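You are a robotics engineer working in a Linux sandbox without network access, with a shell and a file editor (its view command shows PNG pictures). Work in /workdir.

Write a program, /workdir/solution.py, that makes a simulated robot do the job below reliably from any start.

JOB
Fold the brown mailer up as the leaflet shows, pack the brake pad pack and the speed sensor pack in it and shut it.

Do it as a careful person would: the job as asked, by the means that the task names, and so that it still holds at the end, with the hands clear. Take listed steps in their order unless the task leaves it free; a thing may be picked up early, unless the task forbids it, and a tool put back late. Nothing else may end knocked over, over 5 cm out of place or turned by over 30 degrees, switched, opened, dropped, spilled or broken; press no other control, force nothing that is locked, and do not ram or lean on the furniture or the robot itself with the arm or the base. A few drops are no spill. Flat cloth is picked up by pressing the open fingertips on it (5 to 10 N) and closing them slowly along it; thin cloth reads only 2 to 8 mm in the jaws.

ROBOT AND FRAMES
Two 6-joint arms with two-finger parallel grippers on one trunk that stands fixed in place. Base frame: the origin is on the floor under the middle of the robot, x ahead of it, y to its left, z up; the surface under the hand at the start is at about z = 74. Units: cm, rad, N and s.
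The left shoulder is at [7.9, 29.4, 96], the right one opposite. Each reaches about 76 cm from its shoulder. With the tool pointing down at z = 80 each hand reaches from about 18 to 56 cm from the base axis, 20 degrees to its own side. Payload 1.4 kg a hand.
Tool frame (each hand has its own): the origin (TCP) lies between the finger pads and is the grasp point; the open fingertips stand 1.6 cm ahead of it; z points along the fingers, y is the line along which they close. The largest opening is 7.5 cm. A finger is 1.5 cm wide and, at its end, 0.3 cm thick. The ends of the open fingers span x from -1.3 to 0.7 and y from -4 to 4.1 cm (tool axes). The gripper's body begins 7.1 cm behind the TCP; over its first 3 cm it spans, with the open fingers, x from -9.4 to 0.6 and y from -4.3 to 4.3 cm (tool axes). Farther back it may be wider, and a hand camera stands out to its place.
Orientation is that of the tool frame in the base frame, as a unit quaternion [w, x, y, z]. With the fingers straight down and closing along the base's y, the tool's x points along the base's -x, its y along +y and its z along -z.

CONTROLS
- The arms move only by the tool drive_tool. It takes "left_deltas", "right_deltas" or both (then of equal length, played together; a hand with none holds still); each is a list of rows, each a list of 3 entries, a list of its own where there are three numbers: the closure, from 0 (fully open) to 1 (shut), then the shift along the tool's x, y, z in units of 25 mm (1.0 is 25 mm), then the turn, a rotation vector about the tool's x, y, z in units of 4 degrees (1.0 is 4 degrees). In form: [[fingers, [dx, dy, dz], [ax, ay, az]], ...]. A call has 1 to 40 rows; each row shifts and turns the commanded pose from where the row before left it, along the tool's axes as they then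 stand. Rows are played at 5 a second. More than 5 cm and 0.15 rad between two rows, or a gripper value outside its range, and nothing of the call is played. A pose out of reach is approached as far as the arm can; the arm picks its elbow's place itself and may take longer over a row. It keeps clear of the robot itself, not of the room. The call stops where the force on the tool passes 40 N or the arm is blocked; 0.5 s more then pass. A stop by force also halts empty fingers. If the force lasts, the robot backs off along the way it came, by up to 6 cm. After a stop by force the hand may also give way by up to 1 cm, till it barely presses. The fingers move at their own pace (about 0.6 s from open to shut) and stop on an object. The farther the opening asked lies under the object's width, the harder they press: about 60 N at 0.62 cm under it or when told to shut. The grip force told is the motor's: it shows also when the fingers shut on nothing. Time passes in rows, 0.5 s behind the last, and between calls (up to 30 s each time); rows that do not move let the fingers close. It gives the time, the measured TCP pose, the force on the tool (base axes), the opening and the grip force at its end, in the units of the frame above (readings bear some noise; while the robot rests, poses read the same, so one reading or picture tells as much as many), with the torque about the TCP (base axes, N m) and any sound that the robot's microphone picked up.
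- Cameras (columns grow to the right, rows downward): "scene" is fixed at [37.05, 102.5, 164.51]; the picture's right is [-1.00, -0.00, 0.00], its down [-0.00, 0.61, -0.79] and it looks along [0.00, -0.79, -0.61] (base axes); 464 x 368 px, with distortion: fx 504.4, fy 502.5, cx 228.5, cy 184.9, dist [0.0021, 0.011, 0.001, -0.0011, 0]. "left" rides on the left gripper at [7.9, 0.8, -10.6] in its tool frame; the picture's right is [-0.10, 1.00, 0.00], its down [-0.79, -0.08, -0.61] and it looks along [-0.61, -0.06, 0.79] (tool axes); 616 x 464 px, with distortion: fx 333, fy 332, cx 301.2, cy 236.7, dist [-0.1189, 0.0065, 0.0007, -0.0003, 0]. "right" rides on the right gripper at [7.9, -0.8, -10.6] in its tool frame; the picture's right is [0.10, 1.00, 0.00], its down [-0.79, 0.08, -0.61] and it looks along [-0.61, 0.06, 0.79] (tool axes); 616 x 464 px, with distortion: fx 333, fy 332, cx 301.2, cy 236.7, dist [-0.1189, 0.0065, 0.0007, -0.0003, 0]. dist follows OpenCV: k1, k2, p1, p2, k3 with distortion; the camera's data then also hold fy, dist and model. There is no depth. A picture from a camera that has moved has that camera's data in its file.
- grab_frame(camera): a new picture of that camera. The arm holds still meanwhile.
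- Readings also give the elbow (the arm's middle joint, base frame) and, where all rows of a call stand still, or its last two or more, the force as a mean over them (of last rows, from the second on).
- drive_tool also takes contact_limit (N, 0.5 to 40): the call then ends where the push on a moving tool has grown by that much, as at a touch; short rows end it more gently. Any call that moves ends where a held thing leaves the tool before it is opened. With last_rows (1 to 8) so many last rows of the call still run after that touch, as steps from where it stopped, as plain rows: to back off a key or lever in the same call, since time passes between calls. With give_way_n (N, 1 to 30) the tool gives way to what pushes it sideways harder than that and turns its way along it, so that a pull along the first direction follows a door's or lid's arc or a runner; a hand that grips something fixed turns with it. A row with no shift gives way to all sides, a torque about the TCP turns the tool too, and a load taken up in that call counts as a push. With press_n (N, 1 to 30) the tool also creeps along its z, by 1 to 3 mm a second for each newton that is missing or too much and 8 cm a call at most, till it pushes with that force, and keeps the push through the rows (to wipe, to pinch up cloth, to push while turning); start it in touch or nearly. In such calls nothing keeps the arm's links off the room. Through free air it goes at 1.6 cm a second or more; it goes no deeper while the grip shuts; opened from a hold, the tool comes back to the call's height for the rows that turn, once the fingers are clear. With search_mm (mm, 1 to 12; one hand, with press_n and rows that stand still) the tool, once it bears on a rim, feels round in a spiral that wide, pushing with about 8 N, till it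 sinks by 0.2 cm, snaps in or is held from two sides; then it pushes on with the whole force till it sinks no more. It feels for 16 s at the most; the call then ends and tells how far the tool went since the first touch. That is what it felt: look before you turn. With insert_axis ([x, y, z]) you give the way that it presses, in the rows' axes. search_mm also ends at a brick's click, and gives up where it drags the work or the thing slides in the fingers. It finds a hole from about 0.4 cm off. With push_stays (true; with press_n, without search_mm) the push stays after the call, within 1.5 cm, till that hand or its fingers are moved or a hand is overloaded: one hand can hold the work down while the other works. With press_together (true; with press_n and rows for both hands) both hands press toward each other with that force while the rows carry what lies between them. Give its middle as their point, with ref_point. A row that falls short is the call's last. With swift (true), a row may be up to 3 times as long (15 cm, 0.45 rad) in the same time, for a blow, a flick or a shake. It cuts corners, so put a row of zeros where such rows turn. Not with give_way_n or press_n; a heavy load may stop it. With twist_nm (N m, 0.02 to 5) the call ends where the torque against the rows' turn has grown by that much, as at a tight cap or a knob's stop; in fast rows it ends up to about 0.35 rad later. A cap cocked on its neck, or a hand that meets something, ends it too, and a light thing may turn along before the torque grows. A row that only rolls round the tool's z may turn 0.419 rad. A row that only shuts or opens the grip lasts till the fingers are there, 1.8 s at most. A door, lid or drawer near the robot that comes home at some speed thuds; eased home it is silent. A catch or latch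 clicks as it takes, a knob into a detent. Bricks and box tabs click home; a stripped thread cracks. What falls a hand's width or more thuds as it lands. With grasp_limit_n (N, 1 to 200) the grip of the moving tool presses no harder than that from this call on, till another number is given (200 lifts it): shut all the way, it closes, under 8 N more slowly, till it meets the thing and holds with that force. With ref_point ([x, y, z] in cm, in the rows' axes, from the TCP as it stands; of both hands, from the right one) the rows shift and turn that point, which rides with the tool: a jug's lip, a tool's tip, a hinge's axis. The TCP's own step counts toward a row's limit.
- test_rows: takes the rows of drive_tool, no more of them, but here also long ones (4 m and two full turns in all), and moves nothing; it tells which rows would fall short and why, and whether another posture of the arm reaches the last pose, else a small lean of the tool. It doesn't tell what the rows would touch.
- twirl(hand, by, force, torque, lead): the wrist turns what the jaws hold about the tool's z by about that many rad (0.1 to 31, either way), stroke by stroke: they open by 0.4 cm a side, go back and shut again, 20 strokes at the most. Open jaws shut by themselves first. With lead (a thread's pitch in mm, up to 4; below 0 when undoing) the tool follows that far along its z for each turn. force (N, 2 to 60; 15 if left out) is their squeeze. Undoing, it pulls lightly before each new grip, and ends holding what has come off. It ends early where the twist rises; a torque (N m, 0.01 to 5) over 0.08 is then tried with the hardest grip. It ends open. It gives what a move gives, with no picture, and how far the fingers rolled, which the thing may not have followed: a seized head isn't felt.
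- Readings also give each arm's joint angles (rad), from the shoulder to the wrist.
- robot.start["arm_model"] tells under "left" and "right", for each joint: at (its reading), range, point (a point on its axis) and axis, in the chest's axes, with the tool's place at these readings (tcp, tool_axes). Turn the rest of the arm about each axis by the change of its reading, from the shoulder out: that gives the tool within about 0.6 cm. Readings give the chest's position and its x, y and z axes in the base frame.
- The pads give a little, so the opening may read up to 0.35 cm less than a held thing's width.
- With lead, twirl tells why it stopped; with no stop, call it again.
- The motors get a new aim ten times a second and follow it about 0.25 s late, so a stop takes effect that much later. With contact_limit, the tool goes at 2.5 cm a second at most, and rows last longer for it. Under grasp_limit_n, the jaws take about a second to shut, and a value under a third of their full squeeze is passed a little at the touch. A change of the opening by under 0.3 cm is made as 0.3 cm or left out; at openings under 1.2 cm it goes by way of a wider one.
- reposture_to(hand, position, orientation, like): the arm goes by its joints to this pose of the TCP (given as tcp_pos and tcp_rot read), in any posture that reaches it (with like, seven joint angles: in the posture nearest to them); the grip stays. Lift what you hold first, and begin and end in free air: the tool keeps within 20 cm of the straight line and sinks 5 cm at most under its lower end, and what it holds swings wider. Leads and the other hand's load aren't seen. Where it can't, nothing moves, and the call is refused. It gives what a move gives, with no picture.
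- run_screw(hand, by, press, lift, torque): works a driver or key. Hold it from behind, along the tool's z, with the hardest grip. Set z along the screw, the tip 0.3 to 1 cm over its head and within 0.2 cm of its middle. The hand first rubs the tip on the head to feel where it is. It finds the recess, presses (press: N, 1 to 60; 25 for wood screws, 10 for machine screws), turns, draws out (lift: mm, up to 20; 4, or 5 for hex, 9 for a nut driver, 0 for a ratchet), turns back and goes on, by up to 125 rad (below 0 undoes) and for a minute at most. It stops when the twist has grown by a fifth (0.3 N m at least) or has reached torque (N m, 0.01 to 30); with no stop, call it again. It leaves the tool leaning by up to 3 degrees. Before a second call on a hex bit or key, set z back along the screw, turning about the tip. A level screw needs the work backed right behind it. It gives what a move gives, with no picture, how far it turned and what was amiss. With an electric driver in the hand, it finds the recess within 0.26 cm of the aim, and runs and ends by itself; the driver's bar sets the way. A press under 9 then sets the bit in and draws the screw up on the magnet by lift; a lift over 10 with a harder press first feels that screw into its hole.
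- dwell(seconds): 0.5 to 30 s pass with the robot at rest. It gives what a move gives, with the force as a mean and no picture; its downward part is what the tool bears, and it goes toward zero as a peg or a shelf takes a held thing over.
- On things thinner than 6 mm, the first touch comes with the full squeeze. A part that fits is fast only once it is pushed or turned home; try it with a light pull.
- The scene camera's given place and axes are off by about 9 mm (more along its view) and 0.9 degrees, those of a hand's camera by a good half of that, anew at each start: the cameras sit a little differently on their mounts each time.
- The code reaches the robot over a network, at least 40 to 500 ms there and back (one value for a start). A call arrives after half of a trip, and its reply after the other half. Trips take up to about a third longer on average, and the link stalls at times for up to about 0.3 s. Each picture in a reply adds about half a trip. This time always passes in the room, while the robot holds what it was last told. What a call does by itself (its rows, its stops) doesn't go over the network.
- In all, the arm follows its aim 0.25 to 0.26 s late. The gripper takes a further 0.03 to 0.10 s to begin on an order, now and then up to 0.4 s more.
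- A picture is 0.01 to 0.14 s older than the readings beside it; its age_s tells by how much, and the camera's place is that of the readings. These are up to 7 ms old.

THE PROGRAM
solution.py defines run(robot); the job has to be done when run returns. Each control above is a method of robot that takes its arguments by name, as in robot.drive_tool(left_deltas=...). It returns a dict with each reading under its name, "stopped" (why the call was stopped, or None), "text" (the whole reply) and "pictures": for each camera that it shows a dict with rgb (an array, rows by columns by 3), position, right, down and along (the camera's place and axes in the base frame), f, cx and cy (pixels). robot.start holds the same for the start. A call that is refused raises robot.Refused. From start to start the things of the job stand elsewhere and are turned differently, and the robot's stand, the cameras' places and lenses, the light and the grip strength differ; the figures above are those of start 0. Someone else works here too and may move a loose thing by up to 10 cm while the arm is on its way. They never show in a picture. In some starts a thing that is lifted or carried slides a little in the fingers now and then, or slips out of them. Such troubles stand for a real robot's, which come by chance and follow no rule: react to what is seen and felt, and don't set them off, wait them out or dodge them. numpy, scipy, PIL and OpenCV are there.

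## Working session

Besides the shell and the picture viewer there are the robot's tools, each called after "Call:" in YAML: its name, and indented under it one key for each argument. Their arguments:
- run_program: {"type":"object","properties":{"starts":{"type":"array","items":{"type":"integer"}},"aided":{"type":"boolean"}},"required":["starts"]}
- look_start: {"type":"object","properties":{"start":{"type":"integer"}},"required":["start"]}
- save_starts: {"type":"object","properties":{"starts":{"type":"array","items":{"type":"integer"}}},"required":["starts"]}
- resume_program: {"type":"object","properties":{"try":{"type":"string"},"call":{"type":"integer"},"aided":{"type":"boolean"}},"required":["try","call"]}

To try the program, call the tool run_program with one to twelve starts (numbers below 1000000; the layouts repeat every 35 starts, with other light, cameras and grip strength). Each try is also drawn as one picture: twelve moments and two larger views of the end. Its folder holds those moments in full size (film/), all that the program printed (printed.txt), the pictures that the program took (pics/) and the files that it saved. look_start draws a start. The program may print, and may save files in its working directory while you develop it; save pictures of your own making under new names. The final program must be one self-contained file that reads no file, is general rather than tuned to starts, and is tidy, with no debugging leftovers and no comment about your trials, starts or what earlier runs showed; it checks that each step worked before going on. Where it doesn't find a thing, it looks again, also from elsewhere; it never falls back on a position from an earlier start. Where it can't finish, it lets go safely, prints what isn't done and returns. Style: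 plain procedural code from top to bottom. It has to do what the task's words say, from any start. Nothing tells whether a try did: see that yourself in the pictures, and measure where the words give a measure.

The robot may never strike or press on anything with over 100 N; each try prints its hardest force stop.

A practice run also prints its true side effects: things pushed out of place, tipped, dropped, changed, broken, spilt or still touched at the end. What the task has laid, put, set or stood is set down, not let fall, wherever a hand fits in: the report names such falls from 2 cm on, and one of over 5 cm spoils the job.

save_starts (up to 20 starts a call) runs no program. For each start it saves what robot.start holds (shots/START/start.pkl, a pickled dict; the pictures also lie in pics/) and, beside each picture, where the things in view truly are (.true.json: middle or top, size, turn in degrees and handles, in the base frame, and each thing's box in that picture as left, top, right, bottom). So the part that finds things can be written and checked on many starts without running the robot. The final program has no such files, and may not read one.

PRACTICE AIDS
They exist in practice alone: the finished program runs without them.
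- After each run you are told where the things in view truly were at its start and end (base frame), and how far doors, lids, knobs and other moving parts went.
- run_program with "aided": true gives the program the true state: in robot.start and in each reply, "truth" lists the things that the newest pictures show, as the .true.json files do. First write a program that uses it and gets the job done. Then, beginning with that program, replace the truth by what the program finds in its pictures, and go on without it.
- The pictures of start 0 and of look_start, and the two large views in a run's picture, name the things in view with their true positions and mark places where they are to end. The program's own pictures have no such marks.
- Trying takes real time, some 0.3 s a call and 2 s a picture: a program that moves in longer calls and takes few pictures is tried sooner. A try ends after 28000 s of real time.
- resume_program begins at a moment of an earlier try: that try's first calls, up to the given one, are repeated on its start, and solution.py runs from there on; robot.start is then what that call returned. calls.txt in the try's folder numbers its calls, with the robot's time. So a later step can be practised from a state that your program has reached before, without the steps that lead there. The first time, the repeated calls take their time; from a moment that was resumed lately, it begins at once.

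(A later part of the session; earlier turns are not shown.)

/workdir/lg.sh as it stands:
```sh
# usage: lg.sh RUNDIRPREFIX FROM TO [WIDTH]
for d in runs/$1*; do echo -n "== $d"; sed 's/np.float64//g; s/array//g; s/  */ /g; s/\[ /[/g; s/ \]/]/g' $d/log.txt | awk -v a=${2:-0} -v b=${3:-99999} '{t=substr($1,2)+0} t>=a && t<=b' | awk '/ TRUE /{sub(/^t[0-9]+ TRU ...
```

```bash
cd /workdir; cat src/h_find.py
```

```text
# ---------------------------------------------------------------- finding things

def from_above(views):
    """Maps of the table's plane: light, yellow, red, card, and whether it was seen."""
    total = np.zeros((5,) + GRID.shape[:2])
    for view in views:
        uv, rays = project(view, GRID), GRID - view["p"]
        ahead = rays @ view["R"][:, 2] > 0.55 * np.linalg.norm(rays, axis=-1)
        weight = ahead * (sample(view["clear"], uv) > 0.99) * (40 / np.linalg.norm(rays, axis=-1)) ** 6
        total += weight * np.array([sample(view[layer], uv) for layer in ("light", "yellow", "red", "card")] + [1 + 0 * weight])
    return total / (total[4] + 1e-9)


def look_round(headings):
    """Views from high up; each hand turns outward through some headings for as long as it sees the table go on.

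    An arm that has leaves close by on its outer side swings no farther out from then on.
    """
    def high(hand, heading, pitch):
        swing = min(heading, heading if heading > 0.9 else 0.25, S[hand]["outmost"])
        return posture_stop(hand, [swing, -0.2 * pitch, 1.68 - 0.6 * pitch, 1.46 - 0.2 * pitch, pitch * np.sin(heading - swing), heading - swing])

    for hand in sorted(HANDS, key=lambda hand: SIDE[hand] * pose_of(hand)[0][1]):
        travel(hand, high(hand, headings[0], 0))
    views = []
    for hand in HANDS:
        for k, heading in enumerate(headings):
            ahead = ([6, 30] + np.outer(range(25, 50), [np.cos(0.85 * heading), np.sin(0.85 * heading)])) * [1, SIDE[hand]]
            light, _, _, _, seen = from_above(views)
            if k and np.mean(((light > -0.9) * seen)[cell(ahead)]) < 0.25 or heading > S[hand]["outmost"] + 1.5:
                break
            for pitch in (0.36, 0) if k % 2 else (0, 0.36):
                travel(hand, high(hand, heading, pitch))
                views.append(look(hand))
                leaves = (views[-1]["red"] < -0.18) & (views[-1]["yellow"] > 0.15)
                if leaves[:, ::-SIDE[hand]][:, :200].mean() > 0.012:
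                    S[hand]["outmost"] = min(heading, S[hand]["outmost"])
    return [developed(view) for view in views]


def find_blank(views):
    """The pose at which the flat blank's shape covers the most card, and how well it matches there."""
    _, _, _, card, seen = from_above(views)
    votes, found = (np.clip(4 * card - 2, -1, 1) * seen).astype(np.float32), []
    for heading in range(-180, 180, 4):
        shape = np.zeros((260, 260), np.float32)
        for panel in PANELS.values():
            corners = panel["corners"] @ turn("z", heading)[:2, :2].T
            cv2.fillPoly(shape, [(4 * corners[:, ::-1] + 130).astype(np.int32)], 1)
        shape = cv2.resize(shape, (65, 65), interpolation=cv2.INTER_AREA)
        match = cv2.filter2D(votes, -1, shape, borderType=cv2.BORDER_CONSTANT) / shape.sum()
        found.append((match.max(), *GRID.reshape(-1, 3)[match.argmax(), :2], heading))
    return np.array(max(found)[1:]), max(found)[0]


def map_table(views):
    """Notes how far each place is inside the table's edge, and how far from things that are no part of the job."""
    light, yellow, red, _, seen = from_above(views)
    blank = np.min([gap for _, gap in gaps_to_card(to_mailer(GRID), FLAT)], 0) < 2.5
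    plain = (light > -0.5) & (seen > 0.5) & (np.hypot(yellow, red) < 0.09)
    S["inside"] = -distance_out(hull_of(largest(opened(plain | blank & (yellow > 0.2), 5))))
    foreign = opened(~blank & (yellow > 0.12) & (yellow > red), 2)
    count, labels = cv2.connectedComponents(grown(foreign, 13).astype(np.uint8))
    things = [hull_of(foreign & (labels == k)) for k in range(1, count) if foreign[labels == k].sum() > 40]
    S["apart"] = distance_out(np.any(things + [0 * blank], 0)) - 4


def on_level(view, pixels, height):
    """Where the rays through some pixels come down to a height."""
    rays = rays_through(view, pixels) @ view["R"].T
    return view["p"] + rays * ((height - view["p"][2]) / np.minimum(rays[:, 2:], -0.01))


def sight_pack(name, view, floor=TABLE, slack=0.1):
    """A pack's pose from the outline of its colour in a view, with by how many cm that misses."""
    pixels = np.argwhere(view["paints"][name])[:, ::-1]
    if len(pixels) < 40:
        return {"miss": 99}
    places = on_level(view, pixels, floor + 1.5)
    near = (np.linalg.norm(places - view["p"], axis=1) < 90) & ((S["inside"][cell(places)] > -12) | (floor > TABLE))
    near &= near.any() and np.linalg.norm(places - np.median(places[near], 0), axis=1) < 9
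    if near.sum() < 40:
        return {"miss": 99}
    ways = np.array([np.cos(np.arange(24) * np.pi / 12), np.sin(np.arange(24) * np.pi / 12)])
    extent, middle = (pixels[near] @ ways).max(0) - 0.4, places[near].mean(0)
    pixel, sights = np.linalg.norm(middle - view["p"]) / view["f"], []

    def misses(x, size):
        corners = (np.array(list(np.ndindex(2, 2, 2))) - [0.5, 0.5, 0]) * size @ turn("z", x[3]).T + x[:3]
        return np.r_[((project(view, corners) @ ways).max(0) - extent) * pixel, 0.2 * (x[2] - floor) / slack]

    for size in (PACKS[name], PACKS[name][[0, 2, 1]]):
        for yaw in (0, 60, 120):
            best = least_squares(misses, [*middle[:2], floor, yaw], x_scale=[1, 1, 1, 15], max_nfev=15, args=(size,))
            sights.append({"at": best.x[:3], "yaw": best.x[3], "size": size, "miss": np.sqrt(np.mean(best.fun ** 2)) + pixel + 0.1 * (size[2] > 2)})
    return min(sights, key=lambda sight: sight["miss"])


def note_pack(name, views):
    """Notes where a pack lies, if one of some views shows it well; else it counts as lost."""
    sight = min([sight_pack(name, view) for view in views], key=lambda sight: sight["miss"])
    S["packs"].pop(name, None)
    if sight["miss"] < 0.8:
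        S["packs"][name] = sight
    return name in S["packs"]


def patches(name, view):
    """The places on the table's level where a view shows a small patch of a pack's colour."""
    count, labels = cv2.connectedComponents(grown(view["paints"][name], 7).astype(np.uint8))
    spreads = [on_level(view, np.argwhere(view["paints"][name] & (labels == k))[:, ::-1], TABLE + 1) for k in range(1, count)]
    return [places.mean(0) for places in sorted(spreads, key=len, reverse=True) if len(places) > 10 and places.std(0).max() < 4.5]


def seek_pack(name, views):
    """Finds a pack in some views, or by a close look at the patches of its colour in them and in the scene picture."""
    if note_pack(name, views):
        return True
    withdraw()
    tried = []
    for place in [place for view in [scene_view()] + views for place in patches(name, view)]:
        if len(tried) < 5 and S["inside"][cell(place)] > -15 and all(np.linalg.norm(place - other) > 7 for other in tried):
            way = [stop(to_mailer(place), opening=JAW)]
            plan = best_plan(way, overlooks())
            if plan:
                tried.append(place)
                travel(plan["hand"], in_room(plan, way)[0])
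                if note_pack(name, [look(plan["hand"])]):
                    return True
    return False


SWEEPS = ((-0.8, -0.05, 0.7), (-0.45, 0.3, 1.0, 1.7))


def survey():
    """Finds the blank, the table and the packs, and with the blank as a gauge the arms' errors."""
    views, unknown = [], S["spread"]
    for headings in SWEEPS:
        views += look_round(headings)
        S["box"], match = find_blank(views)
        S["spread"] = unknown
        if match > 0.35 and track(views, stir=2.5):
            for hand in HANDS:
                fit_fingers(hand, [view for view in views if view["hand"] == hand])
            views = [developed(view) for view in views]
            map_table(views)
            if all([seek_pack(name, views) for name in PACKS]):
                return
        S["box"] = np.array([200.0, 0, 0])
    raise Hitch("could not find the mailer and both packs")
```

```bash
cd /workdir; cat src/e_plan.py src/g_hands.py
```

```text
# ---------------------------------------------------------------- choosing how the hands stand

UP = np.array([0.0, 0.0, 1.0])
FINGERS = 2 * len(FINGER)
TIPS = np.r_[np.tile(FINGER[:, 2] > -0.5, 2), np.zeros(len(BODY) + 11, bool)]
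HULL = np.array([[0, 3.3, -0.4, 3.5], [0, -3.3, -0.4, 3.5], [-4.3, 0, -7.3, 8.5], [8.7, 0, -12.1, 3.5]])
SWAYING = ("lid", "tuck", "wing+", "wing-")
COARSE = np.r_[np.tile((FINGER[:, 2] > 1.2) | (FINGER[:, 2] < -2.5), 2), np.ones(len(BODY) + 11, bool)]


def to_room(point):
    origin, B = box_frame(S["box"])
    return origin + B @ np.asarray(point, float)


def to_mailer(points, box=None):
    origin, B = box_frame(S["box"] if box is None else box)
    return (points - origin) @ B


def pokes(toward, spread, tilts, best, step=30):
    """Tool axes that point down and, tilted, toward a heading or beside it, at any roll; with what each costs."""
    options = []
    for tilt in tilts:
        for aside in spread if tilt else [0]:
            R = turn("z", np.degrees(np.arctan2(toward[1], toward[0])) + aside) @ turn("y", -tilt) @ DOWN
            options += [(R @ turn("z", roll), abs(tilt - best) / 150 + abs(aside) / 300) for roll in range(0, 360, step)]
    return options


def straddles(across, pitches, best=0.0):
    """Tool axes whose fingers close along a line, pitched about it; with what each costs."""
    across = unit(across)
    z = unit(across * across[2] - UP)
    return [(spin(across * np.radians(pitch)) @ frame(z, flip * np.cross(across, z)), abs(pitch - best) / 150)
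            for pitch in pitches for flip in (1, -1)]


def clearance(centres, radii, at):
    """How clear an arm's balls are, at a stop, of the card, the table and the packs: 1 is ample, 0 touches.

    The fingertips may touch the panels that the stop names under touch, the whole fingers those under grip.
    """
    local, folds = to_mailer(centres, at.get("box")), dict(S["folds"], **at.get("folds", {}))
    finger = np.arange(len(radii)) < FINGERS
    ample, gap = np.where(finger, 0.5, 1.3), np.full(local.shape[:-1], 99.0)
    for name, near in gaps_to_card(local, folds):
        if name in at.get("clasp", ()):
            continue
        if name in at.get("grip", ()):
            near = near + 99 * finger
        elif name in at.get("touch", ()):
            near = near + 99 * TIPS + 0.4 * finger
        elif name in SWAYING:
            near = near - at.get("sway", 0.1) * np.maximum(local[..., 2] - 3, 0)
        gap = np.minimum(gap, near)
    gap = np.min([gap, np.where(TIPS, 99, centres[..., 2] - TABLE), gap_to_things(centres)], 0)
    for name, pack in S["packs"].items():
        if name not in at.get("grip", ()):
            near = (centres - pack["at"]) @ turn("z", pack["yaw"]) - [0, 0, pack["size"][2] / 2]
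            gap = np.minimum(gap, np.linalg.norm(np.maximum(np.abs(near) - pack["size"] / 2, 0), axis=-1) - 0.5)
    return ((gap - radii) / ample).min(-1)


def gap_to_body(hand, q):
    """How far the hull that the robot keeps round a hand is from its chest and shoulders."""
    p, R = forward(hand, q)
    centres = np.abs(p[..., None, :] + HULL[:, :3] @ np.swapaxes(R, -1, -2))
    chest = np.linalg.norm(np.maximum(centres - [14.6, 40, 85.3], 0), axis=-1)
    shoulder = np.linalg.norm(np.maximum(np.abs(centres - [6.8, 30, 92]) - [0, 0, 5], 0), axis=-1) - 3.7
    return (np.minimum(chest, shoulder) - HULL[:, 3]).min(-1)


def gap_between(a, a_radii, b, b_radii):
    a, b = a[..., COARSE, :], b[..., COARSE, :]
    squares = (a ** 2).sum(-1)[..., :, None] + (b ** 2).sum(-1)[..., None, :] - 2 * a @ np.swapaxes(b, -1, -2)
    return (np.sqrt(np.maximum(squares, 0)) - a_radii[COARSE, None] - b_radii[COARSE]).min((-1, -2))


def rate(hand, way, options, keep):
    """The best of the options (axes, cost, shift) for a hand to go a way: (score, axes, shift, balls at each stop)."""
    axes, costs = np.array([o[0] for o in options]), np.array([o[1] for o in options])
    shifts = np.array([o[2] if len(o) > 2 else np.zeros(3) for o in options])
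    costs = costs + 0.25 * (S["attempt"] > 0) * np.random.default_rng(S["attempt"]).random(len(costs))
    postures, score = [], np.ones(len(options))
    for s in way:
        origin, B = box_frame(s.get("box", S["box"]))
        R = B @ s["R"] @ axes
        q, room = inverse(hand, origin + (s["tip"] + shifts @ s["R"].T) @ B.T - TIP * R[..., 2], R)
        postures.append(q)
        room = np.minimum(room, S[hand]["outmost"] + 0.15 - SIDE[hand] * q[:, 0])
        aim = q + effort(hand, q, (s["force"].reshape(2, 3) @ B.T).ravel())
        score = np.min([score, (room - 0.03) / 0.15, (gap_to_body(hand, np.stack([q, aim])).min(0) - 1.2) / 2.5], 0)
    alive, balls = np.nonzero(score > 0)[0], []
    if not len(alive):
        return []
    for s, q in zip(way, postures):
        balls.append(arm_balls(hand, q[alive], s["opening"]))
        score[alive] = np.minimum(score[alive], clearance(*balls[-1], s))
    centres = np.stack([b[0] for b in balls], 1).astype(np.float32)
    order = [k for k in np.argsort(costs[alive] - score[alive])[:keep] if score[alive[k]] > 0]
    return [dict(hand=hand, score=score[alive[k]], cost=costs[alive[k]], axes=axes[alive[k]], shift=shifts[alive[k]], balls=centres[k],
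                 radii=balls[0][1]) for k in order]


def grips(inward, pitches, best=0.0):
    """Tool axes, in a flat panel's frame, that take it by its faces; with what each costs."""
    z = np.r_[inward, 0.0]
    return [(turn("z", p) @ frame(z, flip * np.cross(UP, z)), abs(p - best) / 150) for p in pitches for flip in (1, -1)]


def shifted(options, shifts):
    """Each of the options at each of some shifts (x, y, z, cost)."""
    return [(R, cost + shift[3], np.array(shift[:3], float)) for R, cost in options for shift in shifts]


def holding_way(way):
    return [stop([0, 0, 0.3], force=-20 * UP, folds=s.get("folds", {}), touch=s.get("under", ("base", "outer+", "outer-"))) for s in way]


def holds(spots, tilts=(0, 15, 28, 40, 50)):
    """Ways to press a closed hand on any of some spots (x, y, z, cost)."""
    return shifted([(R, np.arccos(-R[2, 2]) / 4) for R, _ in pokes([1, 0], range(0, 360, 30), tilts, 0)[::2]], spots)


def standing(hand):
    """An arm where it is, in the form of a rated option."""
    centres, radii = arm_balls(hand, S[hand]["q"] + deflection(S[hand]["q"], S[hand]["errors"]), S[hand]["opening"])
    return dict(hand=hand, score=1.0, cost=0.0, balls=centres[None], radii=radii)


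def gap_to_other(plan):
    """How far a hand is, at the first stop of its plan, from the other arm where that is now."""
    return gap_between(plan["balls"][0], plan["radii"], standing(OTHER[plan["hand"]])["balls"][0], plan["radii"])


def best_plan(way, options, other_way=None, other_options=None, hands=HANDS):
    """Which hand goes a way and how, and how the other goes its own (without one, it stays where it is); or None."""
    best, plan = -9.0, None
    for hand in hands:
        firsts = rate(hand, way, options, 40)
        seconds = rate(OTHER[hand], other_way, other_options, 250) if firsts and other_way else [standing(OTHER[hand])]
        count = min(len(way), len(other_way or way))
        for first in firsts if seconds else []:
            if first["score"] - first["cost"] <= best:
                break
            apart = gap_between(first["balls"][:count], first["radii"], np.array([s["balls"][:count] for s in seconds]), first["radii"]).min(1)
            score = np.minimum(np.minimum([s["score"] for s in seconds], (apart - 2.5) / 3.5), first["score"])
            total = np.where(score > 0, score - first["cost"] - [s["cost"] for s in seconds], -9)
            if total.max() > best:
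                k = total.argmax()
                best, plan = total[k], dict(first, score=score[k], other=seconds[k])
    return plan


def choose(way, options, other_way=None, other_options=None, hands=HANDS):
    """The best plan; where there is none, a place at which there would be one becomes the box's home."""
    plan = best_plan(way, options, other_way, other_options, hands)
    if plan:
        dev_plan(plan)
        return plan
    shifts, best = (np.array(list(np.ndindex(3, 5, 3))) - [1, 2, 1]) * [2, 3, 8], 0.0
    margin = min(8, S["inside"][cell(S["home"])])
    for home in S["home"] + shifts[np.argsort(np.linalg.norm(shifts * [1.2, 1, 0.3], axis=1))]:
        if best < 0.5 and S["inside"][cell(home)] >= margin:
            there = [stops and [dict(s, box=home) for s in stops] for stops in (way, other_way)]
            plan = best_plan(there[0], options, there[1], other_options, hands)
            if plan and plan["score"] > best + 0.1:
                S["home"], best = home, plan["score"]
    raise Hitch("the hands find no room for this")


def in_room(plan, way):
    """A way in the mailer's frame, as the chosen hand goes it."""
    stops = []
    for s in way:
        origin, B = box_frame(s.get("box", S["box"]))
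        stops.append(dict(s, tip=origin + B @ (s["tip"] + s["R"] @ plan["shift"]), R=B @ s["R"] @ plan["axes"], force=(s["force"].reshape(2, 3) @ B.T).ravel()))
    return stops


def travel(hand, goal):
    """Goes to a stop through free air, by the joints, over or round whatever is in the way."""
    arm, other = S[hand], S[OTHER[hand]]
    start, end = arm["q"], within_limits(joints_for(hand, goal["tip"] - TIP * goal["R"][:, 2], goal["R"])[0])
    obstacle = arm_balls(OTHER[hand], other["q"], other["opening"])
    opening, outmost = max(arm["asked"], goal["opening"]), max(SIDE[hand] * start[0], SIDE[hand] * end[0], min(0.45, arm["outmost"]))
    chance, best, t = np.random.default_rng(0), (-99.0, None), np.linspace(0, 1, 12)[:, None]
    for attempt in range(80):
        lift = np.array([0, -0.12 * min(attempt, 3 + attempt % 3), 0, 0, 0, 0])
        vias = [within_limits(q + lift + chance.normal(0, [0.3, 0.15, 0.15, 0.2, 0.2, 0.3]) * (attempt > 5)) for q in (start, end)]
        for via in vias:
            via[0] = SIDE[hand] * min(SIDE[hand] * via[0], outmost)
        corners = [start] + vias + [end]
        path = np.concatenate([a + (b - a) * t for a, b in zip(corners[:-1], corners[1:])])
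        centres, radii = arm_balls(hand, path + deflection(start, arm["errors"]), opening)
        clear = np.min([clearance(centres, radii + arm["load"] * TIPS, {}) / 2.5,
                        gap_between(centres, radii, *obstacle) / 5, gap_to_body(hand, path) / 2.5], 0)
        tips = forward(hand, path)[0]
        needed = np.minimum(min(clear[0], 1) + np.linalg.norm(tips - tips[0], axis=1) / 8 - 0.15,
                            min(clear[-1], 1) + np.linalg.norm(tips - tips[-1], axis=1) / 8 - 0.15)
        margin = (clear - np.minimum(needed, 1)).min()
        if margin > best[0]:
            best = margin, corners
        if margin >= 0:
            break
    dev_travel(hand, attempt, best[0])
    route = []
    for a, b in zip(best[1][:-1], best[1][1:]):
        rows = int(np.ceil(max(np.linalg.norm(forward(hand, a)[0] - forward(hand, b)[0]) / 3.5, np.abs(a - b).max() / 0.125)))
        route += [(a + (b - a) * k / rows, arm["asked"], np.zeros(6)) for k in range(1, rows + 1)]
    route.append((end, goal["opening"], np.zeros(6)))
    if not play({hand: against_friction(hand, route)}):
        gone = int(np.argmin([np.abs(q - arm["q"]).max() for q, _, _ in route]))
        play({hand: against_friction(hand, route[:gone][::-1] + [(start, *route[0][1:])])})
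        raise Hitch("the %s arm was stopped on its way" % hand)
    # In free air, what the joints miss tells how far the motors' aim has strayed from where it is thought to be.
    miss = end - arm["q"] + BACKLASH * arm["lag"]
    dev_miss(hand, goal, miss)
    arm["aim"] = arm["aim"] - np.clip(0.8 * miss - 0.5 * np.clip(miss, -0.012, 0.012), -0.06, 0.06) * (not arm["load"])
    if goal["exact"]:
        settle(hand, goal)


# ---------------------------------------------------------------- what every step needs

ALL = tuple(PANELS)
MARK = {1: "+", -1: "-"}


def posture_stop(hand, q):
    """The stop of an open hand at a posture that is given for the left arm, and mirrored for the right."""
    p, R = true_pose(hand, np.array(q) * [SIDE[hand], 1, 1, 1, SIDE[hand], SIDE[hand]])
    return stop(p + TIP * R[:, 2], R, JAW)


def withdraw(hands=HANDS):
    """Takes hands to where they are out of the way and their cameras see the mailer."""
    for hand in hands:
        swing = min(0.45 + np.clip(SIDE[hand] * S["box"][1], -25, 0) / 45, S[hand]["outmost"])
        rest = posture_stop(hand, [swing, 0.36, 1.85, 1.29, -1.03, 1.1])
        if np.linalg.norm(pose_of(hand)[0] - rest["tip"]) > 4:
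            travel(hand, rest)


def free_hands():
    return [hand for hand in HANDS if np.linalg.norm(S[hand]["force"]) < 3]


def observe(worked=None, stir=1.0):
    """Brings the belief up to date with a picture from each hand that bears no load. Says whether they fit."""
    return track([look(hand) for hand in free_hands()], worked, stir)


def overlooks():
    """Ways for a hand to stand off a point so that its camera sees it; with what each costs."""
    return [(R, 1 + R[2, 2], -15 * R[:, 2]) for R, _ in pokes([1, 0], range(0, 360, 30), (0, 25, 50), 0)]


def views_round(count):
    """Views of the mailer from postures that differ as much as they can."""
    views = []
    for hand in HANDS:
        withdraw([OTHER[hand]])
        way, taken = [stop([0, 2, 4], opening=JAW)], [S[hand]["q"]]
        goals = [in_room(plan, way)[0] for plan in rate(hand, way, overlooks(), 999) if plan["score"] > 0.9 and gap_to_other(plan) > 6]
        postures = np.array([inverse(hand, goal["tip"], goal["R"])[0] for goal in goals])
        for _ in range(count if goals else 0):
            k = np.linalg.norm((postures[:, None] - taken) * [2, 2, 2, 1, 1, 0.4], axis=2).min(1).argmax()
            taken.append(postures[k])
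            travel(hand, goals[k])
            views.append(look(hand))
    withdraw()
    return views


def go(plan, way):
    if not move(plan["hand"], in_room(plan, way)):
        raise Hitch("the %s hand was held up" % plan["hand"])


def approach(plan, first):
    """The chosen hand comes to a stop and makes sure from there where the mailer is."""
    travel(plan["hand"], in_room(plan, [first])[0])
    before = S["box"].copy()
    if not observe(stir=0.5) or np.abs((S["box"] - before) * [1, 1, 0.3]).max() > 2.5:
        raise Hitch("the mailer is not where it was")


def follow(plan, way):
    approach(plan, way[0])
    go(plan, way[1:])


def press(plan, force):
    """Sets a closed hand on its spot and keeps it pressing there."""
    follow(plan, [stop([0, 0, 4]), stop([0, 0, 1.1], exact=0.25), stop([0, 0, 0.3], step=0.3), stop([0, 0, 0.3], force=-force * UP)])


def let_go(hand, opening=0.0):
    """Takes the load off a hand, opens it if asked, and draws it back along its fingers or upward."""
    tip, R = pose_of(hand)
    move(hand, [stop(tip, R, S[hand]["asked"])])
    if opening:
        jaws(hand, opening, 3)
    away = -R[:, 2] if opening else unit(UP - R[:, 2])
    for back in (6.5 * away, 4 * away, 2 * (away + UP), 2 * away, 2 * UP):
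        q, room = joints_for(hand, tip + back - TIP * R[:, 2], R)
        if room > 0 and gap_to_body(hand, q) > 1:
            return move(hand, [stop(tip + back, R, S[hand]["asked"], step=2)])


def hands_off():
    """Sets down what is carried, and lets go of everything."""
    S.pop("hold", None)
    for hand in sorted(HANDS, key=lambda hand: np.linalg.norm(S[hand]["force"])):
        tip, R = pose_of(hand)
        if S[hand]["load"] and S[hand]["squeeze"] > 8:
            for height in np.arange(tip[2] - 1, TABLE, -1):
                lower = stop([*tip[:2], height], R, S[hand]["asked"], step=0.5, near=1.2)
                if joints_for(hand, lower["tip"] - TIP * R[:, 2], R)[1] < 0 or not move(hand, [lower]):
                    break
        S[hand]["load"] = 0.0
        if tip[2] < TABLE + 22:
            let_go(hand, np.clip(S[hand]["asked"] + 1.4, 3, JAW))


def take_stock(worked):
    """Looks at what a step has done, if need be from other sides."""
    withdraw(free_hands())
    if not observe(worked):
        hands_off()
        anywhere = {name: range(0, 121, 8) for name in ALL[1:] if name not in S["fixed"]}
        if not track(views_round(3), {**worked, **anywhere}, 2.0):
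            raise Hitch("the mailer is not to be seen")


def achieve(what, done, step, worked=None, tries=4):
    """Repeats a step until the pictures show that it is done; worked names the creases that it bends."""
    for attempt in range(tries):
        if done():
            return
        try:
            S["attempt"] = attempt
            step()
        except Hitch as hitch:
            print("%s: %s" % (what, hitch))
            hands_off()
        take_stock(worked or {})
        if S.get("hold") and not done():
            release()
            take_stock(worked or {})
        dev_step(what)
    if not done():
        raise Hitch("could not " + what)


def riding(name, point, folds, **more):
    """A stop that rides on a panel."""
    R, t = folded(dict(S["folds"], **folds))[name]
    return stop(R @ np.asarray(point, float) + t, R, folds=folds, **more)
```

```bash
cd /workdir; cat src/j_place.py src/m_job.py src/x_dev.py
```

```text
# ---------------------------------------------------------------- where the mailer is folded

def corners_of(box, folds):
    R, t = placed(box, folds)
    return np.concatenate([np.c_[panel["corners"], 0 * panel["limits"]] @ R[k].T + t[k] for k, panel in enumerate(PANELS.values())])


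def cleared(box):
    """A pose of the mailer, shifted as far as it takes to keep it off other things."""
    for _ in range(12):
        corners = corners_of(box, S["folds"])
        gaps = gap_to_things(corners)
        if gaps.min() > 1.5:
            break
        box = box + np.r_[unit(box[:2] - corners[gaps.argmin(), :2]), 0]
    return box


def change_to(goal):
    return np.r_[goal[:2] - S["box"][:2], wrap(goal[2] - S["box"][2])]


def near_to(goal, slack):
    return np.linalg.norm(change_to(goal) * [1, 1, 0.35]) < slack


def passage(change, count, pivot=(0, 0, 0)):
    """The mailer's poses on its way through a change of place and heading, turning about a point of its own."""
    def swing(heading):
        return np.r_[(turn("z", heading) @ pivot)[:2], 0]

    start = S["box"]
    first, last = start + swing(start[2]), start + change + swing(start[2] + change[2])
    poses = [first + (last - first) * t for t in np.linspace(0, 1, count)]
    return [start] + [cleared(pose - swing(pose[2])) for pose in poses[1:]]


def room_for_walls(box):
    """How much room the hands have to raise the first walls of the blank at a pose: 1 is ample, 0 none."""
    kept = S["box"], S["packs"]
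    S["box"], S["packs"] = box, {}
    plans = plan_walls()
    S["box"], S["packs"] = kept
    return min(plan["score"] for plan in plans) if plans else 0.0


MIDDLE = np.array([0, 6.0, 0])


def choose_places():
    """Picks the pose for the blank's first folds and the place for all the rest, and notes the room that these need."""
    places = GRID[(GRID[..., 0] > 37) & (GRID[..., 0] < 52) & (np.abs(GRID[..., 1]) < 25)][:, :2]
    inside, apart = S["inside"][cell(places)], S["apart"][cell(places)]
    cost = np.abs(places[:, 0] - 41.5) / 2 + places[:, 1] ** 2 / 25 + np.maximum(12 - inside, 0) ** 2 / 6 + np.maximum(17 - apart, 0) / 2
    S["home"], trials = np.r_[places[cost.argmin()], 0.6 * places[cost.argmin(), 1] - 90], []
    for (x, y), room in zip(places, inside):
        for side in (1, -1) if x % 2 == y % 2 == 0 else ():
            box = np.array([x, y, 90 + 58 * side + 1.15 * y])
            crowded = max(2.5 - gap_to_things(corners_of(box, FLAT)).min(), 0) + max(15 - room, 0)
            effort = np.abs(change_to(box) * [0.05, 0.05, 0.02]).sum() + np.linalg.norm(box[:2] - S["home"][:2]) / 5
            trials.append((crowded + effort + max(6 - side * y, 0) / 3, *box))
    best = 0.3
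    for _, *box in sorted(trials)[:40:2]:
        room = room_for_walls(np.array(box)) if best < 0.85 else 0
        if room > best + 0.05:
            best, S["first"] = room, np.array(box)
    if "first" not in S:
        raise Hitch("could not find room to fold the mailer")
    middles = [pose[:2] + (turn("z", pose[2]) @ MIDDLE)[:2] for pose in passage(change_to(S["first"]), 9, MIDDLE)]
    S["needed"] = middles[2:] + [S["home"][:2] + [0, y] for y in (-3, 3)]


SPOTS = np.array([(x * side, y, 0) for x, y in ((18, 0), (12, 0), (11, 8), (11, -8), (5, -8), (4, 3), (9, 17), (4, 24), (3, 14)) for side in (1, -1)], float)


def plan_drag(poses):
    """Where two fingertips press on the blank to take it through some poses; or None."""
    places = np.array([origin + SPOTS @ B.T for origin, B in map(box_frame, poses)])
    lying = np.min([gap for _, gap in gaps_to_card(SPOTS, S["folds"])], 0) < 0.6
    borne, options = lying & (S["inside"][cell(places)].min(0) > 2.5), []
    across = places[..., 1].mean(0) - places[:, borne, 1].mean()
    for hand in HANDS:
        options.append(holds([(*spot, abs(SIDE[hand] * y - 13) / 40) for spot, y in zip(SPOTS[borne], across[borne]) if SIDE[hand] * y > 4], (0, 15, 28)))
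    way = [stop([0, 0, 0.3], force=-7 * UP, box=pose, touch=ALL) for pose in poses]
    plan = all(options) and best_plan(way, options[0], way, options[1], hands=["left"])
    return plan if plan and plan["score"] > 0.2 else None


def drag_blank(goal):
    """Two fingertips press on the blank and slide it toward a pose, as far as they can in one stroke."""
    change = change_to(goal)
    shares = [(shift, min(turning, 75 / max(abs(change[2]), 1))) for shift in (1, 0.6, 0.3, 0) for turning in (1, 0.6, 0.3, 0.15, 0)]
    for shift, turning in sorted(shares, key=lambda s: np.abs(change * [1 - s[0], 1 - s[0], 0.3 - 0.3 * s[1]]).sum())[:-1]:
        poses = passage(change * [shift, shift, turning], 6, MIDDLE)
        plan = plan_drag(poses)
        if plan:
            break
    else:
        raise Hitch("the hands cannot both reach the blank")
    dev_plan(plan)
    plans, aims = sorted((plan, plan["other"]), key=lambda plan: -gap_to_other(plan)), {}
    for plan in plans:
        approach(plan, stop([0, 0, 5]))
    for plan in plans:
        go(plan, [stop([0, 0, 1.2]), stop([0, 0, 0.3], step=0.3), stop([0, 0, 0.3], force=-7 * UP)])
    rows = int(np.abs(change * [shift, shift, 0.3 * turning]).sum() / 5) + 2
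    for plan in plans:
        way = in_room(plan, [stop([0, 0, 0.3], box=pose, rows=rows) for pose in poses])
        for before, after in zip(way[:-1], way[1:]):
            step = after["tip"] - before["tip"]
            after["force"] = np.r_[4.2 * step / (np.linalg.norm(step) + 0.2) - 7 * UP, 0, 0, 0]
        aims[plan["hand"]] = against_friction(plan["hand"], route_through(plan["hand"], way[1:]))
    play(aims)
    S["box"] = poses[-1]
    for hand in HANDS:
        let_go(hand)


# ---------------------------------------------------------------- the job

def fold(name):
    return S["folds"][name]


def bring_home(slack):
    achieve("bring the box home", lambda: near_to(S["home"], slack), lambda: carry_box(S["home"]), tries=6)


def bend(what, name, least, step, most=130):
    """Works on one crease until it rests at some least angle."""
    def from_home():
        if S["attempt"]:
            attempt = S["attempt"]
            bring_home(1.0)
            S["attempt"] = attempt
        step()

    achieve(what, lambda: fold(name) >= least, from_home, {name: range(0, most + 1, 5)}, tries=5)


def lay_out():
    survey()
    choose_places()
    dev_note("places", S["first"], S["home"])
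    withdraw()
    for name in PACKS:
        achieve("set the %s aside" % name, lambda: name in S["packs"] and not in_the_way(S["packs"][name]["at"]), lambda: park(name))
    achieve("turn the blank", lambda: near_to(S["first"], 4) and room_for_walls(S["box"]) > 0.4, lambda: drag_blank(S["first"]), tries=10)
    track(views_round(5))


def fold_front_and_back():
    shapes = [(share * angle, angle) for share in (0, 1) for angle in range(0, 96, 5)]
    achieve("raise the front and back walls", lambda: min(fold("front"), fold("back")) - fold("base") > 40, raise_walls,
            {("base", "back"): shapes, "back": (), "front": range(0, 96, 5)}, tries=6)
    bring_home(2.5)
    bend("stand the front wall up", "front", 78, lambda: overbend_front(1))


def fold_ears():
    bring_home(3.5)
    for name in ("back ear+", "front ear+", "back ear-", "front ear-"):
        bend("fold the " + name[:-1], name, 78, lambda: fold_ear(name))


def lift_flap(side, least):
    bend("raise a side wall", "outer" + MARK[side], least, lambda: raise_side(side), 90)


def lock_side(side):
    def step():
        bring_home(2.5)
        lift_flap(side, 30)
        roll_side(side)

    flap = tuple(name + MARK[side] for name in ("outer", "top", "inner"))
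    shapes = [(90, 82, 98), (90, 70, 108)] + [(a, b, c) for a in (40, 55, 70, 85) for b in (5, 25, 45, 65) for c in (5, 25, 45, 65)]
    S["clicks"] = 0
    achieve("lock a side wall", lambda: S["clicks"] and rolled(side), step,
            {flap: shapes, **{name: () for name in flap}, "back": range(50, 95, 5), "wing" + MARK[side]: range(0, 80, 8)}, tries=6)
    fix({**dict(zip(flap, shapes[0])), "front ear" + MARK[side]: 90, "back ear" + MARK[side]: 90, "front": 89, "back": 90, "base": 0})


def fold_sides():
    for side in (-1, 1):
        lift_flap(side, 33)
    for side in (1, -1):
        lock_side(side)


def pack_both():
    for name, side in ((BRAKE, -1), (SENSOR, 1)):
        achieve("pack the " + name, lambda: stowed(name), lambda: put_in(name, side), tries=6)
        S["packs"].pop(name)


def fold_lid():
    bend("crease the tuck", "tuck", 25, crease_tuck)
    bend("fold the tuck", "tuck", 50, palm_tuck)
    for side in (-1, 1):
        bend("fold a wing", "wing" + MARK[side], 84, lambda: fold_wing(side))


def shut_lid():
    def step():
        if fold("lid") > 72:
            return press_lid()
        if fold("lid") < 25:
            bring_home(2.0)
        swing_lid()

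    shapes = [(lid, tuck) for lid in range(0, 66, 8) for tuck in (65, 80)] + [(lid, 178 - lid) for lid in range(70, 92, 3)]
    achieve("shut the lid", lid_is_shut, step, {("lid", "tuck"): shapes, "lid": (), "tuck": ()}, tries=5)


STAGES = (lay_out, fold_front_and_back, fold_ears, fold_sides, pack_both, fold_lid, shut_lid)


def run(robot):
    set_up(robot)
    left = list(STAGES)
    try:
        while left:
            left[0]()
            left.pop(0)
    except (Hitch, robot.Refused) as hitch:
        print("Stopped: %s. Not done: %s." % (hitch, ", ".join(stage.__name__.replace("_", " ") for stage in left)))
    for ending in (hands_off, withdraw) if left else (withdraw,):
        try:
            ending()
        except (Hitch, robot.Refused) as hitch:
            print("While taking the hands away: %s." % hitch)


import pickle, time, copy
np.set_printoptions(precision=1, suppress=True, linewidth=200)
NAMES={'front wall':'front','back wall':'back','lid':'lid','tuck flap':'tuck'}
for w,m in (('right','+'),('left','-')):
    NAMES.update({w+' front ear':'front ear'+m,w+' back ear':'back ear'+m,w+' lid wing':'wing'+m,w+' outer wall':'outer'+m,w+' wall top':'top'+m,w+' inner wall':'inner'+m})
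DEV={'log':None,'adopt':False,'scene':False,'n':0}
def say(*a):
    line=' '.join(str(x) for x in ('t%.0f'%S['reply']['t'],)+a)
    if DEV['log']: DEV['log'].write(line+'\n'); DEV['log'].flush()
    else: print(line)
def dev_reply(reply):
    if DEV['log']:
        with open('trace.pkl','ab') as f: pickle.dump(dict(n=S['robot'].n,t=reply['t'],stopped=reply['stopped'],box=S['box'].copy(),**{h:dict(q=S[h]['q'].copy(),aim=S[h]['aim'].copy(),tip=to_mailer(pose_of(h)[0]),want=S[h]['force'].copy(),F=np.array(reply[h+'_wrist_force']),M=np.array(reply[h+'_ft_torque']),op=S[h]['opening'],asked=S[h]['asked'],sq=S[h]['squeeze']) for h in HANDS}),f)
    if reply['stopped'] or 'out of reach' in reply['text']:
        say('STOP',(reply['stopped'] or '').split(';')[0][11:90],[l[-110:] for l in reply['text'].split('\n') if 'reach' in l] or '')
        if 'left the tool' not in (reply['stopped'] or ''):
            h='left' if 'left hand' in (reply['stopped'] or '') else 'right'
            say('  at',h,pose_of(h)[0],to_mailer(pose_of(h)[0]),'q',S[h]['q'],'F',np.array(reply[h+'_wrist_force']),'want',S[h]['force'][:3],(reply['stopped'] or '')[85:300])
    if reply.get('heard'): say('HEARD',reply['heard'])
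def ang(R): return 'tilt%.0f az%.0f'%(np.degrees(np.arccos(np.clip(-R[2,2],-1,1))),np.degrees(np.arctan2(R[1,2],R[0,2])))
def dev_plan(p):
    o=p.get('other')
    if 'reply' in S: say('plan',p['hand'],'%.2f'%p['score'],p['shift'],ang(p['axes']),'| %s %s'%(o['shift'],ang(o['axes'])) if o and 'axes' in o else '')
def dev_travel(hand,n,m):
    if m<0: say('travel',hand,n,'%.2f'%m)
def dev_miss(h,goal,miss):
    e=np.linalg.norm(pose_of(h)[0]-goal['tip']); DEV.setdefault('miss',[]).append(e)
    if e>1.3 or S.get('misses'): say('miss',h[0],'%.2f'%e,(miss*1e3).round(),np.degrees(S[h]['q']).round())
def dev_note(*a): say(*a)
def dev_step(what): mark(what)
def read_truth(r):
    return {t['name'].replace('brown mailer ','').replace('brown mailer','base'):t for t in r.get('truth') or []}
def rep(h,tag=''):
    o,B=box_frame(S['box']); a=S[h]
    say(tag,h[0],'tip',to_mailer(pose_of(h)[0]),'F',B.T@S['reply'][h+'_wrist_force'],'op',a['opening'],a['squeeze'])
_settle=settle
def settle(h,goal,*a,**k):
    if S.get('verbose',0)>1 and S.get('only',h)==h: say('   before settle',to_mailer(pose_of(h)[0])-to_mailer(goal['tip']))
    _settle(h,goal,*a,**k)
def dev_stop(h,goal):
    if S.get('verbose') and S.get('only',h)==h:
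        rep(h,'%s'%to_mailer(goal['tip']))
        if (S['verbose']>2 or S.get('cam')) and (goal.get('touch') or goal.get('grip')): peek(cams=S.get('cam',(h,)))
class Counted:
    def __init__(s,robot,n=0): s.r=robot; s.last=robot.start; s.n=n; s.start=robot.start; s.Refused=robot.Refused
    def __getattr__(s,name):
        def call(**k):
            s.n+=1
            s.last=getattr(s.r,name)(**k)
            return s.last
        return call
def snapshot(): return copy.deepcopy({k:v for k,v in S.items() if k not in('robot','reply')})
def mark(tag):
    say('MARK',tag,'call',S['robot'].n)
    pickle.dump(snapshot(),open('state_%d.pkl'%S['robot'].n,'wb'))
def run_dir(run):
    import glob
    return glob.glob('/workdir/runs/%s'%(run if isinstance(run,str) else '%03d_*'%run))[0]
def resume(robot,run,call):
    S.clear(); S.update(pickle.load(open(run_dir(run)+'/state_%d.pkl'%call,'rb')))
    S['robot']=Counted(robot,call); S['reply']=dict(robot.start); S.setdefault('fixed',{}); [S[h].setdefault('outmost',2.) for h in HANDS]; S['attempt']=0; S['verbose']=0; S.pop('only',0); S.pop('cam',0); DEV['log']=open('log.txt','w')
    old={h:S[h]['q'].copy() for h in HANDS}; wait(0.5)
    if max(np.abs(old[h]-S[h]['q']).max() for h in HANDS)>.015: say('REPLAY DIFFERS',[(S[h]['q']-old[h])*1e3 for h in HANDS])
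def begin(robot):
    set_up(Counted(robot)); DEV['log']=open('log.txt','w')
CENTRES={'base':(0,0),'lid':(0,16.94),'tuck':(0,24.97),'back':(0,8.55),'front':(0,-8.5)}
for s_,m in ((1,'+'),(-1,'-')): CENTRES.update({n+m:(s_*x,y) for n,(x,y) in {'wing':(10.31,17.04),'front ear':(11.47,-8.42),'back ear':(11.47,8.45),'outer':(12.22,0),'top':(15.46,0),'inner':(18.57,0)}.items()})
def true_state(T,folds,box):
    folds=dict(folds); known={NAMES[n]:t['now'] for n,t in T.items() if n in NAMES}; folds.update(known)
    pts={NAMES.get(n,n):np.array(t['centre']) for n,t in T.items() if n in NAMES or n=='base'}
    free=[n for n in folds if n not in known]; x0=np.array([folds[n] for n in free])
    if 'base' in T: box=np.r_[T['base']['centre'][:2],box[2]+wrap(T['base']['yaw']-box[2])]
    def res(x):
        o,B=box_frame(x[:3]); pl=folded(dict(folds,**dict(zip(free,x[3:]))))
        return np.concatenate([o+B@(pl[n][0]@np.r_[CENTRES[n],MID]+pl[n][1])-p for n,p in pts.items()]+[(x[3:]-x0)*.002,(x[:3]-box)*.002])
    r=least_squares(res,np.r_[box,x0]); folds.update(zip(free,r.x[3:]))
    if abs(folds['base'])<.8: folds['base']=0.
    return r.x[:3],folds,np.abs(r.fun).max()
def short(n): return n.replace('front ear','fe').replace('back ear','be')
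def show(folds): return ' '.join('%s=%.0f'%(short(n),a) for n,a in folds.items() if abs(a)>1.5)
def peek(tag='',cams=('scene',),quiet=False):
    T={}
    for c in cams: T.update(read_truth(S['robot'].grab_frame(camera=c)))
    box,folds,e=true_state(T,S['folds'],S['box'])
    if not quiet: say('  TRUE',tag,box,show({n+'?'*(n!='base' and n not in [NAMES.get(k) for k in T]):a for n,a in folds.items() if tag or abs(a-S.get('shown',FLAT)[n])>1.5}))
    if not quiet: S['shown']={n:a if tag or abs(a-S.get('shown',FLAT)[n])>1.5 else S.get('shown',FLAT)[n] for n,a in folds.items()}
    return box,folds
_view_of=view_of
def view_of(hand,picture):
    raw=dict(hand=hand,picture=dict(picture,rgb=cv2.imencode('.png',np.asarray(picture['rgb']))[1]),arms={h:{k:S[h][k] for k in('q','lag','opening')} for h in HANDS},truth=getattr(S['robot'],'last',{}).get('truth'),t=S['reply']['t'],call=S['robot'].n)
    v=_view_of(hand,picture); v['raw']=raw; return v
def cook(raw):
    for h in HANDS: S[h].update(raw['arms'][h])
    v=_view_of(raw['hand'],dict(raw['picture'],rgb=cv2.imdecode(raw['picture']['rgb'],1))); v['raw']=raw; return v
def compare(T,worked=()):
    if not T: return ''
    box,folds,e=true_state(T,S['folds'],S['box']); known=[NAMES[n] for n in T if n in NAMES]+['base']; wk=[n for k in worked or () for n in np.atleast_1d(k)]
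    d=S['box']-box; d[2]=wrap(d[2])
    return 'err%s %s'%(d,' '.join('%s=%.0f/%.0f'%(short(n),S['folds'][n],folds[n]) for n in known if abs(S['folds'][n]-folds[n])>3 or n in wk and len(wk)<5))
_track=track
def track(views,worked=None,stir=1.0):
    before=snapshot(); t0=time.process_time(); ok=_track(views,worked,stir); T={}
    for v in views: T.update(read_truth(v['raw']))
    if DEV['scene']: T.update(read_truth(S['robot'].grab_frame(camera='scene')))
    if DEV['log']:
        for k in ('inside','apart'): before.pop(k)
        pickle.dump(dict(S=before,raws=[v['raw'] for v in views],worked=worked,stir=stir,T=T),open('obs_%04d.pkl'%S['robot'].n,'wb'))
    say(' obs%d'%S['robot'].n,''.join(v['hand'][0] for v in views),'%.2f'%S['share'],'' if ok else 'LOST',S['box'],compare(T,worked) or ' '.join('%s=%.0f'%(short(n),S['folds'][n]) for k in worked or () for n in np.atleast_1d(k)),'cpu%.0f'%(time.process_time()-t0) if time.process_time()-t0>2 else '')
    return ok
_note_pack=note_pack
def note_pack(name,views):
    ok=_note_pack(name,views); T={}
    for v in views: T.update(read_truth(v['raw']))
    p=S['packs'].get(name)
    say(' pack',name[:5],(p['at'],round(p['yaw']),p['size'][2],round(p['miss'],2)) if ok else 'LOST',(T[name]['centre'],T[name]['yaw']) if name in T else '')
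    return ok
def stages(first,last=99):
    try:
        for st in STAGES[first:last+1]:
            st(); say('DONE',st.__name__,show(S['folds'])); mark(st.__name__)
    except Hitch as e:
        say('GAVE UP',e); print('GAVE UP',e); hands_off()
    withdraw()
_print=print
def print(*a):
    _print(*a)
    if DEV['log']: say('!',*a)
```

```bash
cd /workdir; cat off.py | head -60; cat sub.py; cat mos.py; sh lg.sh 136_start25 0 2000 170 | grep -n -i -E "pack|slid|!|STOP" | tail -60
```

```text
import glob
exec(compile(''.join(open(f).read() for f in sorted(glob.glob('/workdir/src/[a-w]_*.py'))+['/workdir/src/x_dev.py']),'all','exec'))
def play(aims,**o):
    for h,s in aims.items():
        a=S[h]; a['aim'],a['asked']=s[-1]; a['opening']=a['asked']; a['q']=S[h].get('last',a['aim']); a['lag']=np.zeros(6)
    S['reply']['t']+=.2*max(len(s) for s in aims.values())+.7
    return True
_af=against_friction
def against_friction(hand,route):
    S[hand]['last']=route[-1][0]; return _af(hand,route)
def settle(*a,**k): pass
def wait(s): pass
def mark(*a): pass
def look(hand): return {'hand':hand}
def developed(v): return v
def track(*a,**k): return True
def sight_pack(*a,**k): return {'miss':9}
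def note_pack(name,views):
    S['packs'][name]=dict(S['true'][name]); return True
_cp=carry_pack
def carry_pack(name,plan,half,goal,height):
    for h in HANDS: S[h]['squeeze']=50
    _cp(name,plan,half,goal,height)
    S['true'][name].update(at=to_room([goal[0],goal[1],goal[3]]),yaw=goal[2]+S['box'][2]); say('carried',name[:5],S['true'][name]['at'])
_pp=draw_nearer
def draw_nearer(name):
    p=S['true'][name]; _pp(name); h='left' if p['at'][1]>0 else 'right'; t=np.array([36,22*SIDE[h],TABLE])-p['at']; p['at']=p['at']+t*min(1,11/np.linalg.norm(t)); say('pulled',name[:5],p['at'])
_go=go
def go(plan,way):
    _go(plan,way)
    if way and way[-1]['opening']<1.1 and way[-1]['opening']>.8: S['clicks']=1
def layout(n):
    import json
    class R: start=pickle.load(open('/workdir/shots/%d/start.pkl'%n,'rb'))
    set_up(R); S['reply']=dict(S['reply']); S['robot']=Fake(); T={}
    for f in glob.glob('/workdir/shots/%d/pics/*.true.json'%n):
        d=json.load(open(f))
        for t in (d if isinstance(d,list) else d.get('things',[])): T[t['name']]=t
    S['true']={k:dict(at=np.r_[T[k]['centre'][:2],TABLE],yaw=T[k]['yaw'],size=PACKS[k]) for k in PACKS}
    S['packs']=copy.deepcopy(S['true']); S['box']=np.r_[T['brown mailer']['centre'][:2],T['brown mailer']['yaw']]
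    m=glob.glob('/workdir/maps/%d.pkl'%n)
    if m: S['inside'],S['apart']=pickle.load(open(m[0],'rb'))
    else: S['inside']=GRID[...,0]-22
def survey(): pass
def state(run,call):
    S.clear(); S.update(pickle.load(open(run_dir(run)+'/state_%d.pkl'%call,'rb'))); S['reply']={'t':0}; S.setdefault('fixed',{}); [S[h].setdefault('outmost',2.) for h in HANDS]; S['attempt']=0; S['verbose']=0; S.pop('only',0); S.pop('cam',0); S['robot']=Fake(); S['true']=copy.deepcopy(S['packs'])
_choose=choose
def choose(way,options,*a,**k):
    try: return _choose(way,options,*a,**k)
    except Hitch:
        if S.get('why',1):
            for h in HANDS: print(' why',h,'each',[len(rate(h,[s],options,999)) for s in way],'cum',[len(rate(h,way[:i+1],options,999)) for i in range(len(way))],'other',len(rate(OTHER[h],a[0],a[1],999)) if a and a[0] else '')
        raise
class Fake:
    n=0; start={'t':0}
    def grab_frame(s,**k): return {}
def resume(robot,run,call): state(run,call); S['robot']=Fake()
def peek(*a,**k): return S['box'],S['folds']
def rep(*a,**k): pass
class Planned(Exception): pass
def sub(f,*pairs):
    s=open('/workdir/src/'+f).read()
    for a,b in pairs:
        assert s.count(a)==1,(f,a,s.count(a))
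        s=s.replace(a,b)
    open('/workdir/src/'+f,'w').write(s)
def cut(f,a,b,new):
    s=open('/workdir/src/'+f).read()
    i=s.index(a); j=s.index(b,i) if b else len(s)
    open('/workdir/src/'+f,'w').write(s[:i]+new+s[j:])
import sys,glob
from PIL import Image,ImageDraw
# usage: mos.py cols width files...
cols=int(sys.argv[1]); w=int(sys.argv[2]); fs=sys.argv[3:]
h=int(w*464/616)
M=Image.new('RGB',(cols*w,h*((len(fs)+cols-1)//cols)))
for i,f in enumerate(fs):
    im=Image.open(f).convert('RGB')
    if 'left.png' in f or 'right.png' in f: im=im.rotate(180)
    im=im.resize((w,h),Image.LANCZOS); ImageDraw.Draw(im).text((3,3),f.split('/')[-1],fill=(255,255,0))
    M.paste(im,((i%cols)*w,(i//cols)*h))
M.save('/workdir/v/a.png')
3:t34 pack brake (([44.2, 33.8, 73.8]), 13, (1.7), (0.39)) ([45.3, 33.5, 74.8], -168.0)
4:t34 pack speed (([39.4, -24.4, 73.8]), -37, (1.7), (0.35)) ([40.0, -24.5, 74.8], -39.0)
7:t52 pack brake (([43.8, 33.6, 73.9]), 13, (1.7), (0.12)) ([45.3, 33.5, 74.8], -168.0)
8:t71 pack brake (([40.4, 42. , 74.]), 20, (1.7), (0.1)) ([41.5, 41.8, 74.8], -161.0)
11:t84 pack speed (([39.4, -24.7, 73.9]), 142, (1.7), (0.15)) ([40.0, -24.5, 74.8], -39.0)
12:t105 pack speed (([40.1, -41.9, 73.9]), -19, (1.7), (0.17)) ([40.4, -41.9, 74.8], -19.0)
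65:t821 STOP row 4 (right hand): the held thing left the tool 
66:t829 STOP row 4 (right hand): the held thing left the tool 
72:t922 STOP row 5 (left hand): the held thing left the tool 
77:t962 pack brake (([40.4, 42.2, 73.9]), 20, (1.7), (0.1)) ([41.5, 41.8, 74.8], -161.0)
79:t986 slid [-0. 0. -0.1] {'at': ([41.2, 2.7, 82.7]), 'yaw': (-3.113939869307881), 'size': ([7.5, 4.8, 1.7]), 'miss': (0.05782840567978102)}
80:t1010 pack brake (([41.4, 4.3, 73.8]), -1, (1.7), (0.53)) ([42.0, 3.0, 75.1], 175.0)
83:t1017 pack speed (([40.4, -42. , 74.]), 161, (1.7), (0.08)) ([40.4, -41.9, 74.8], -19.0)
85:t1036 slid [-0.7 3.3 -4.4] {'at': ([45.2, -2.5, 78.]), 'yaw': (85.22887972997144), 'size': ([8.5, 4.5, 1.7]), 'miss': (0.4311877179264607)}
86:t1043 ! pack the speed sensor pack: the right hand was held up
88:t1058 pack speed (([39.5, -3. , 73.7]), -9, (1.7), (0.56)) ([40.4, -2.3, 75.1], -4.0)
90:t1087 pack speed (([42. , -3.5, 73.7]), -9, (1.7), (0.62)) ([42.8, -2.7, 75.1], -3.0)
93:t1120 pack speed (([44.4, -3.4, 73.7]), -7, (1.7), (0.64)) ([45.1, -2.6, 75.1], -1.0)
96:t1153 pack speed (([46.4, -3.4, 73.7]), -5, (1.7), (0.66)) ([47.2, -2.5, 75.1], 1.0)
99:t1185 pack speed (([48.5, -3.5, 73.6]), -3, (1.7), (0.71)) ([49.0, -2.5, 75.1], 3.0)
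102:t1220 pack speed (([50.4, -3.4, 73.6]), -3, (1.7), (0.77)) ([50.6, -2.3, 75.1], 3.0)
104:t1220 DONE pack_both front=89 back=90 fe+=90 be+=90 outer+=90 top+=82 inner+=98 fe-=90 be-=90 outer-=90 top-=82 inner-=98 M551
123:t1498 STOP row 4 (right hand): the held thing left the tool 
138:t1738 ! GAVE UP could not shut the lid => end [41.5 -0.4 -92.5] front?=90 back?=90 lid=84 tuck?=91 fe+=90 be+=90 wing+=92 outer+=90 top+=83 inner+=97 fe-?=90 be-=90 wing-
```

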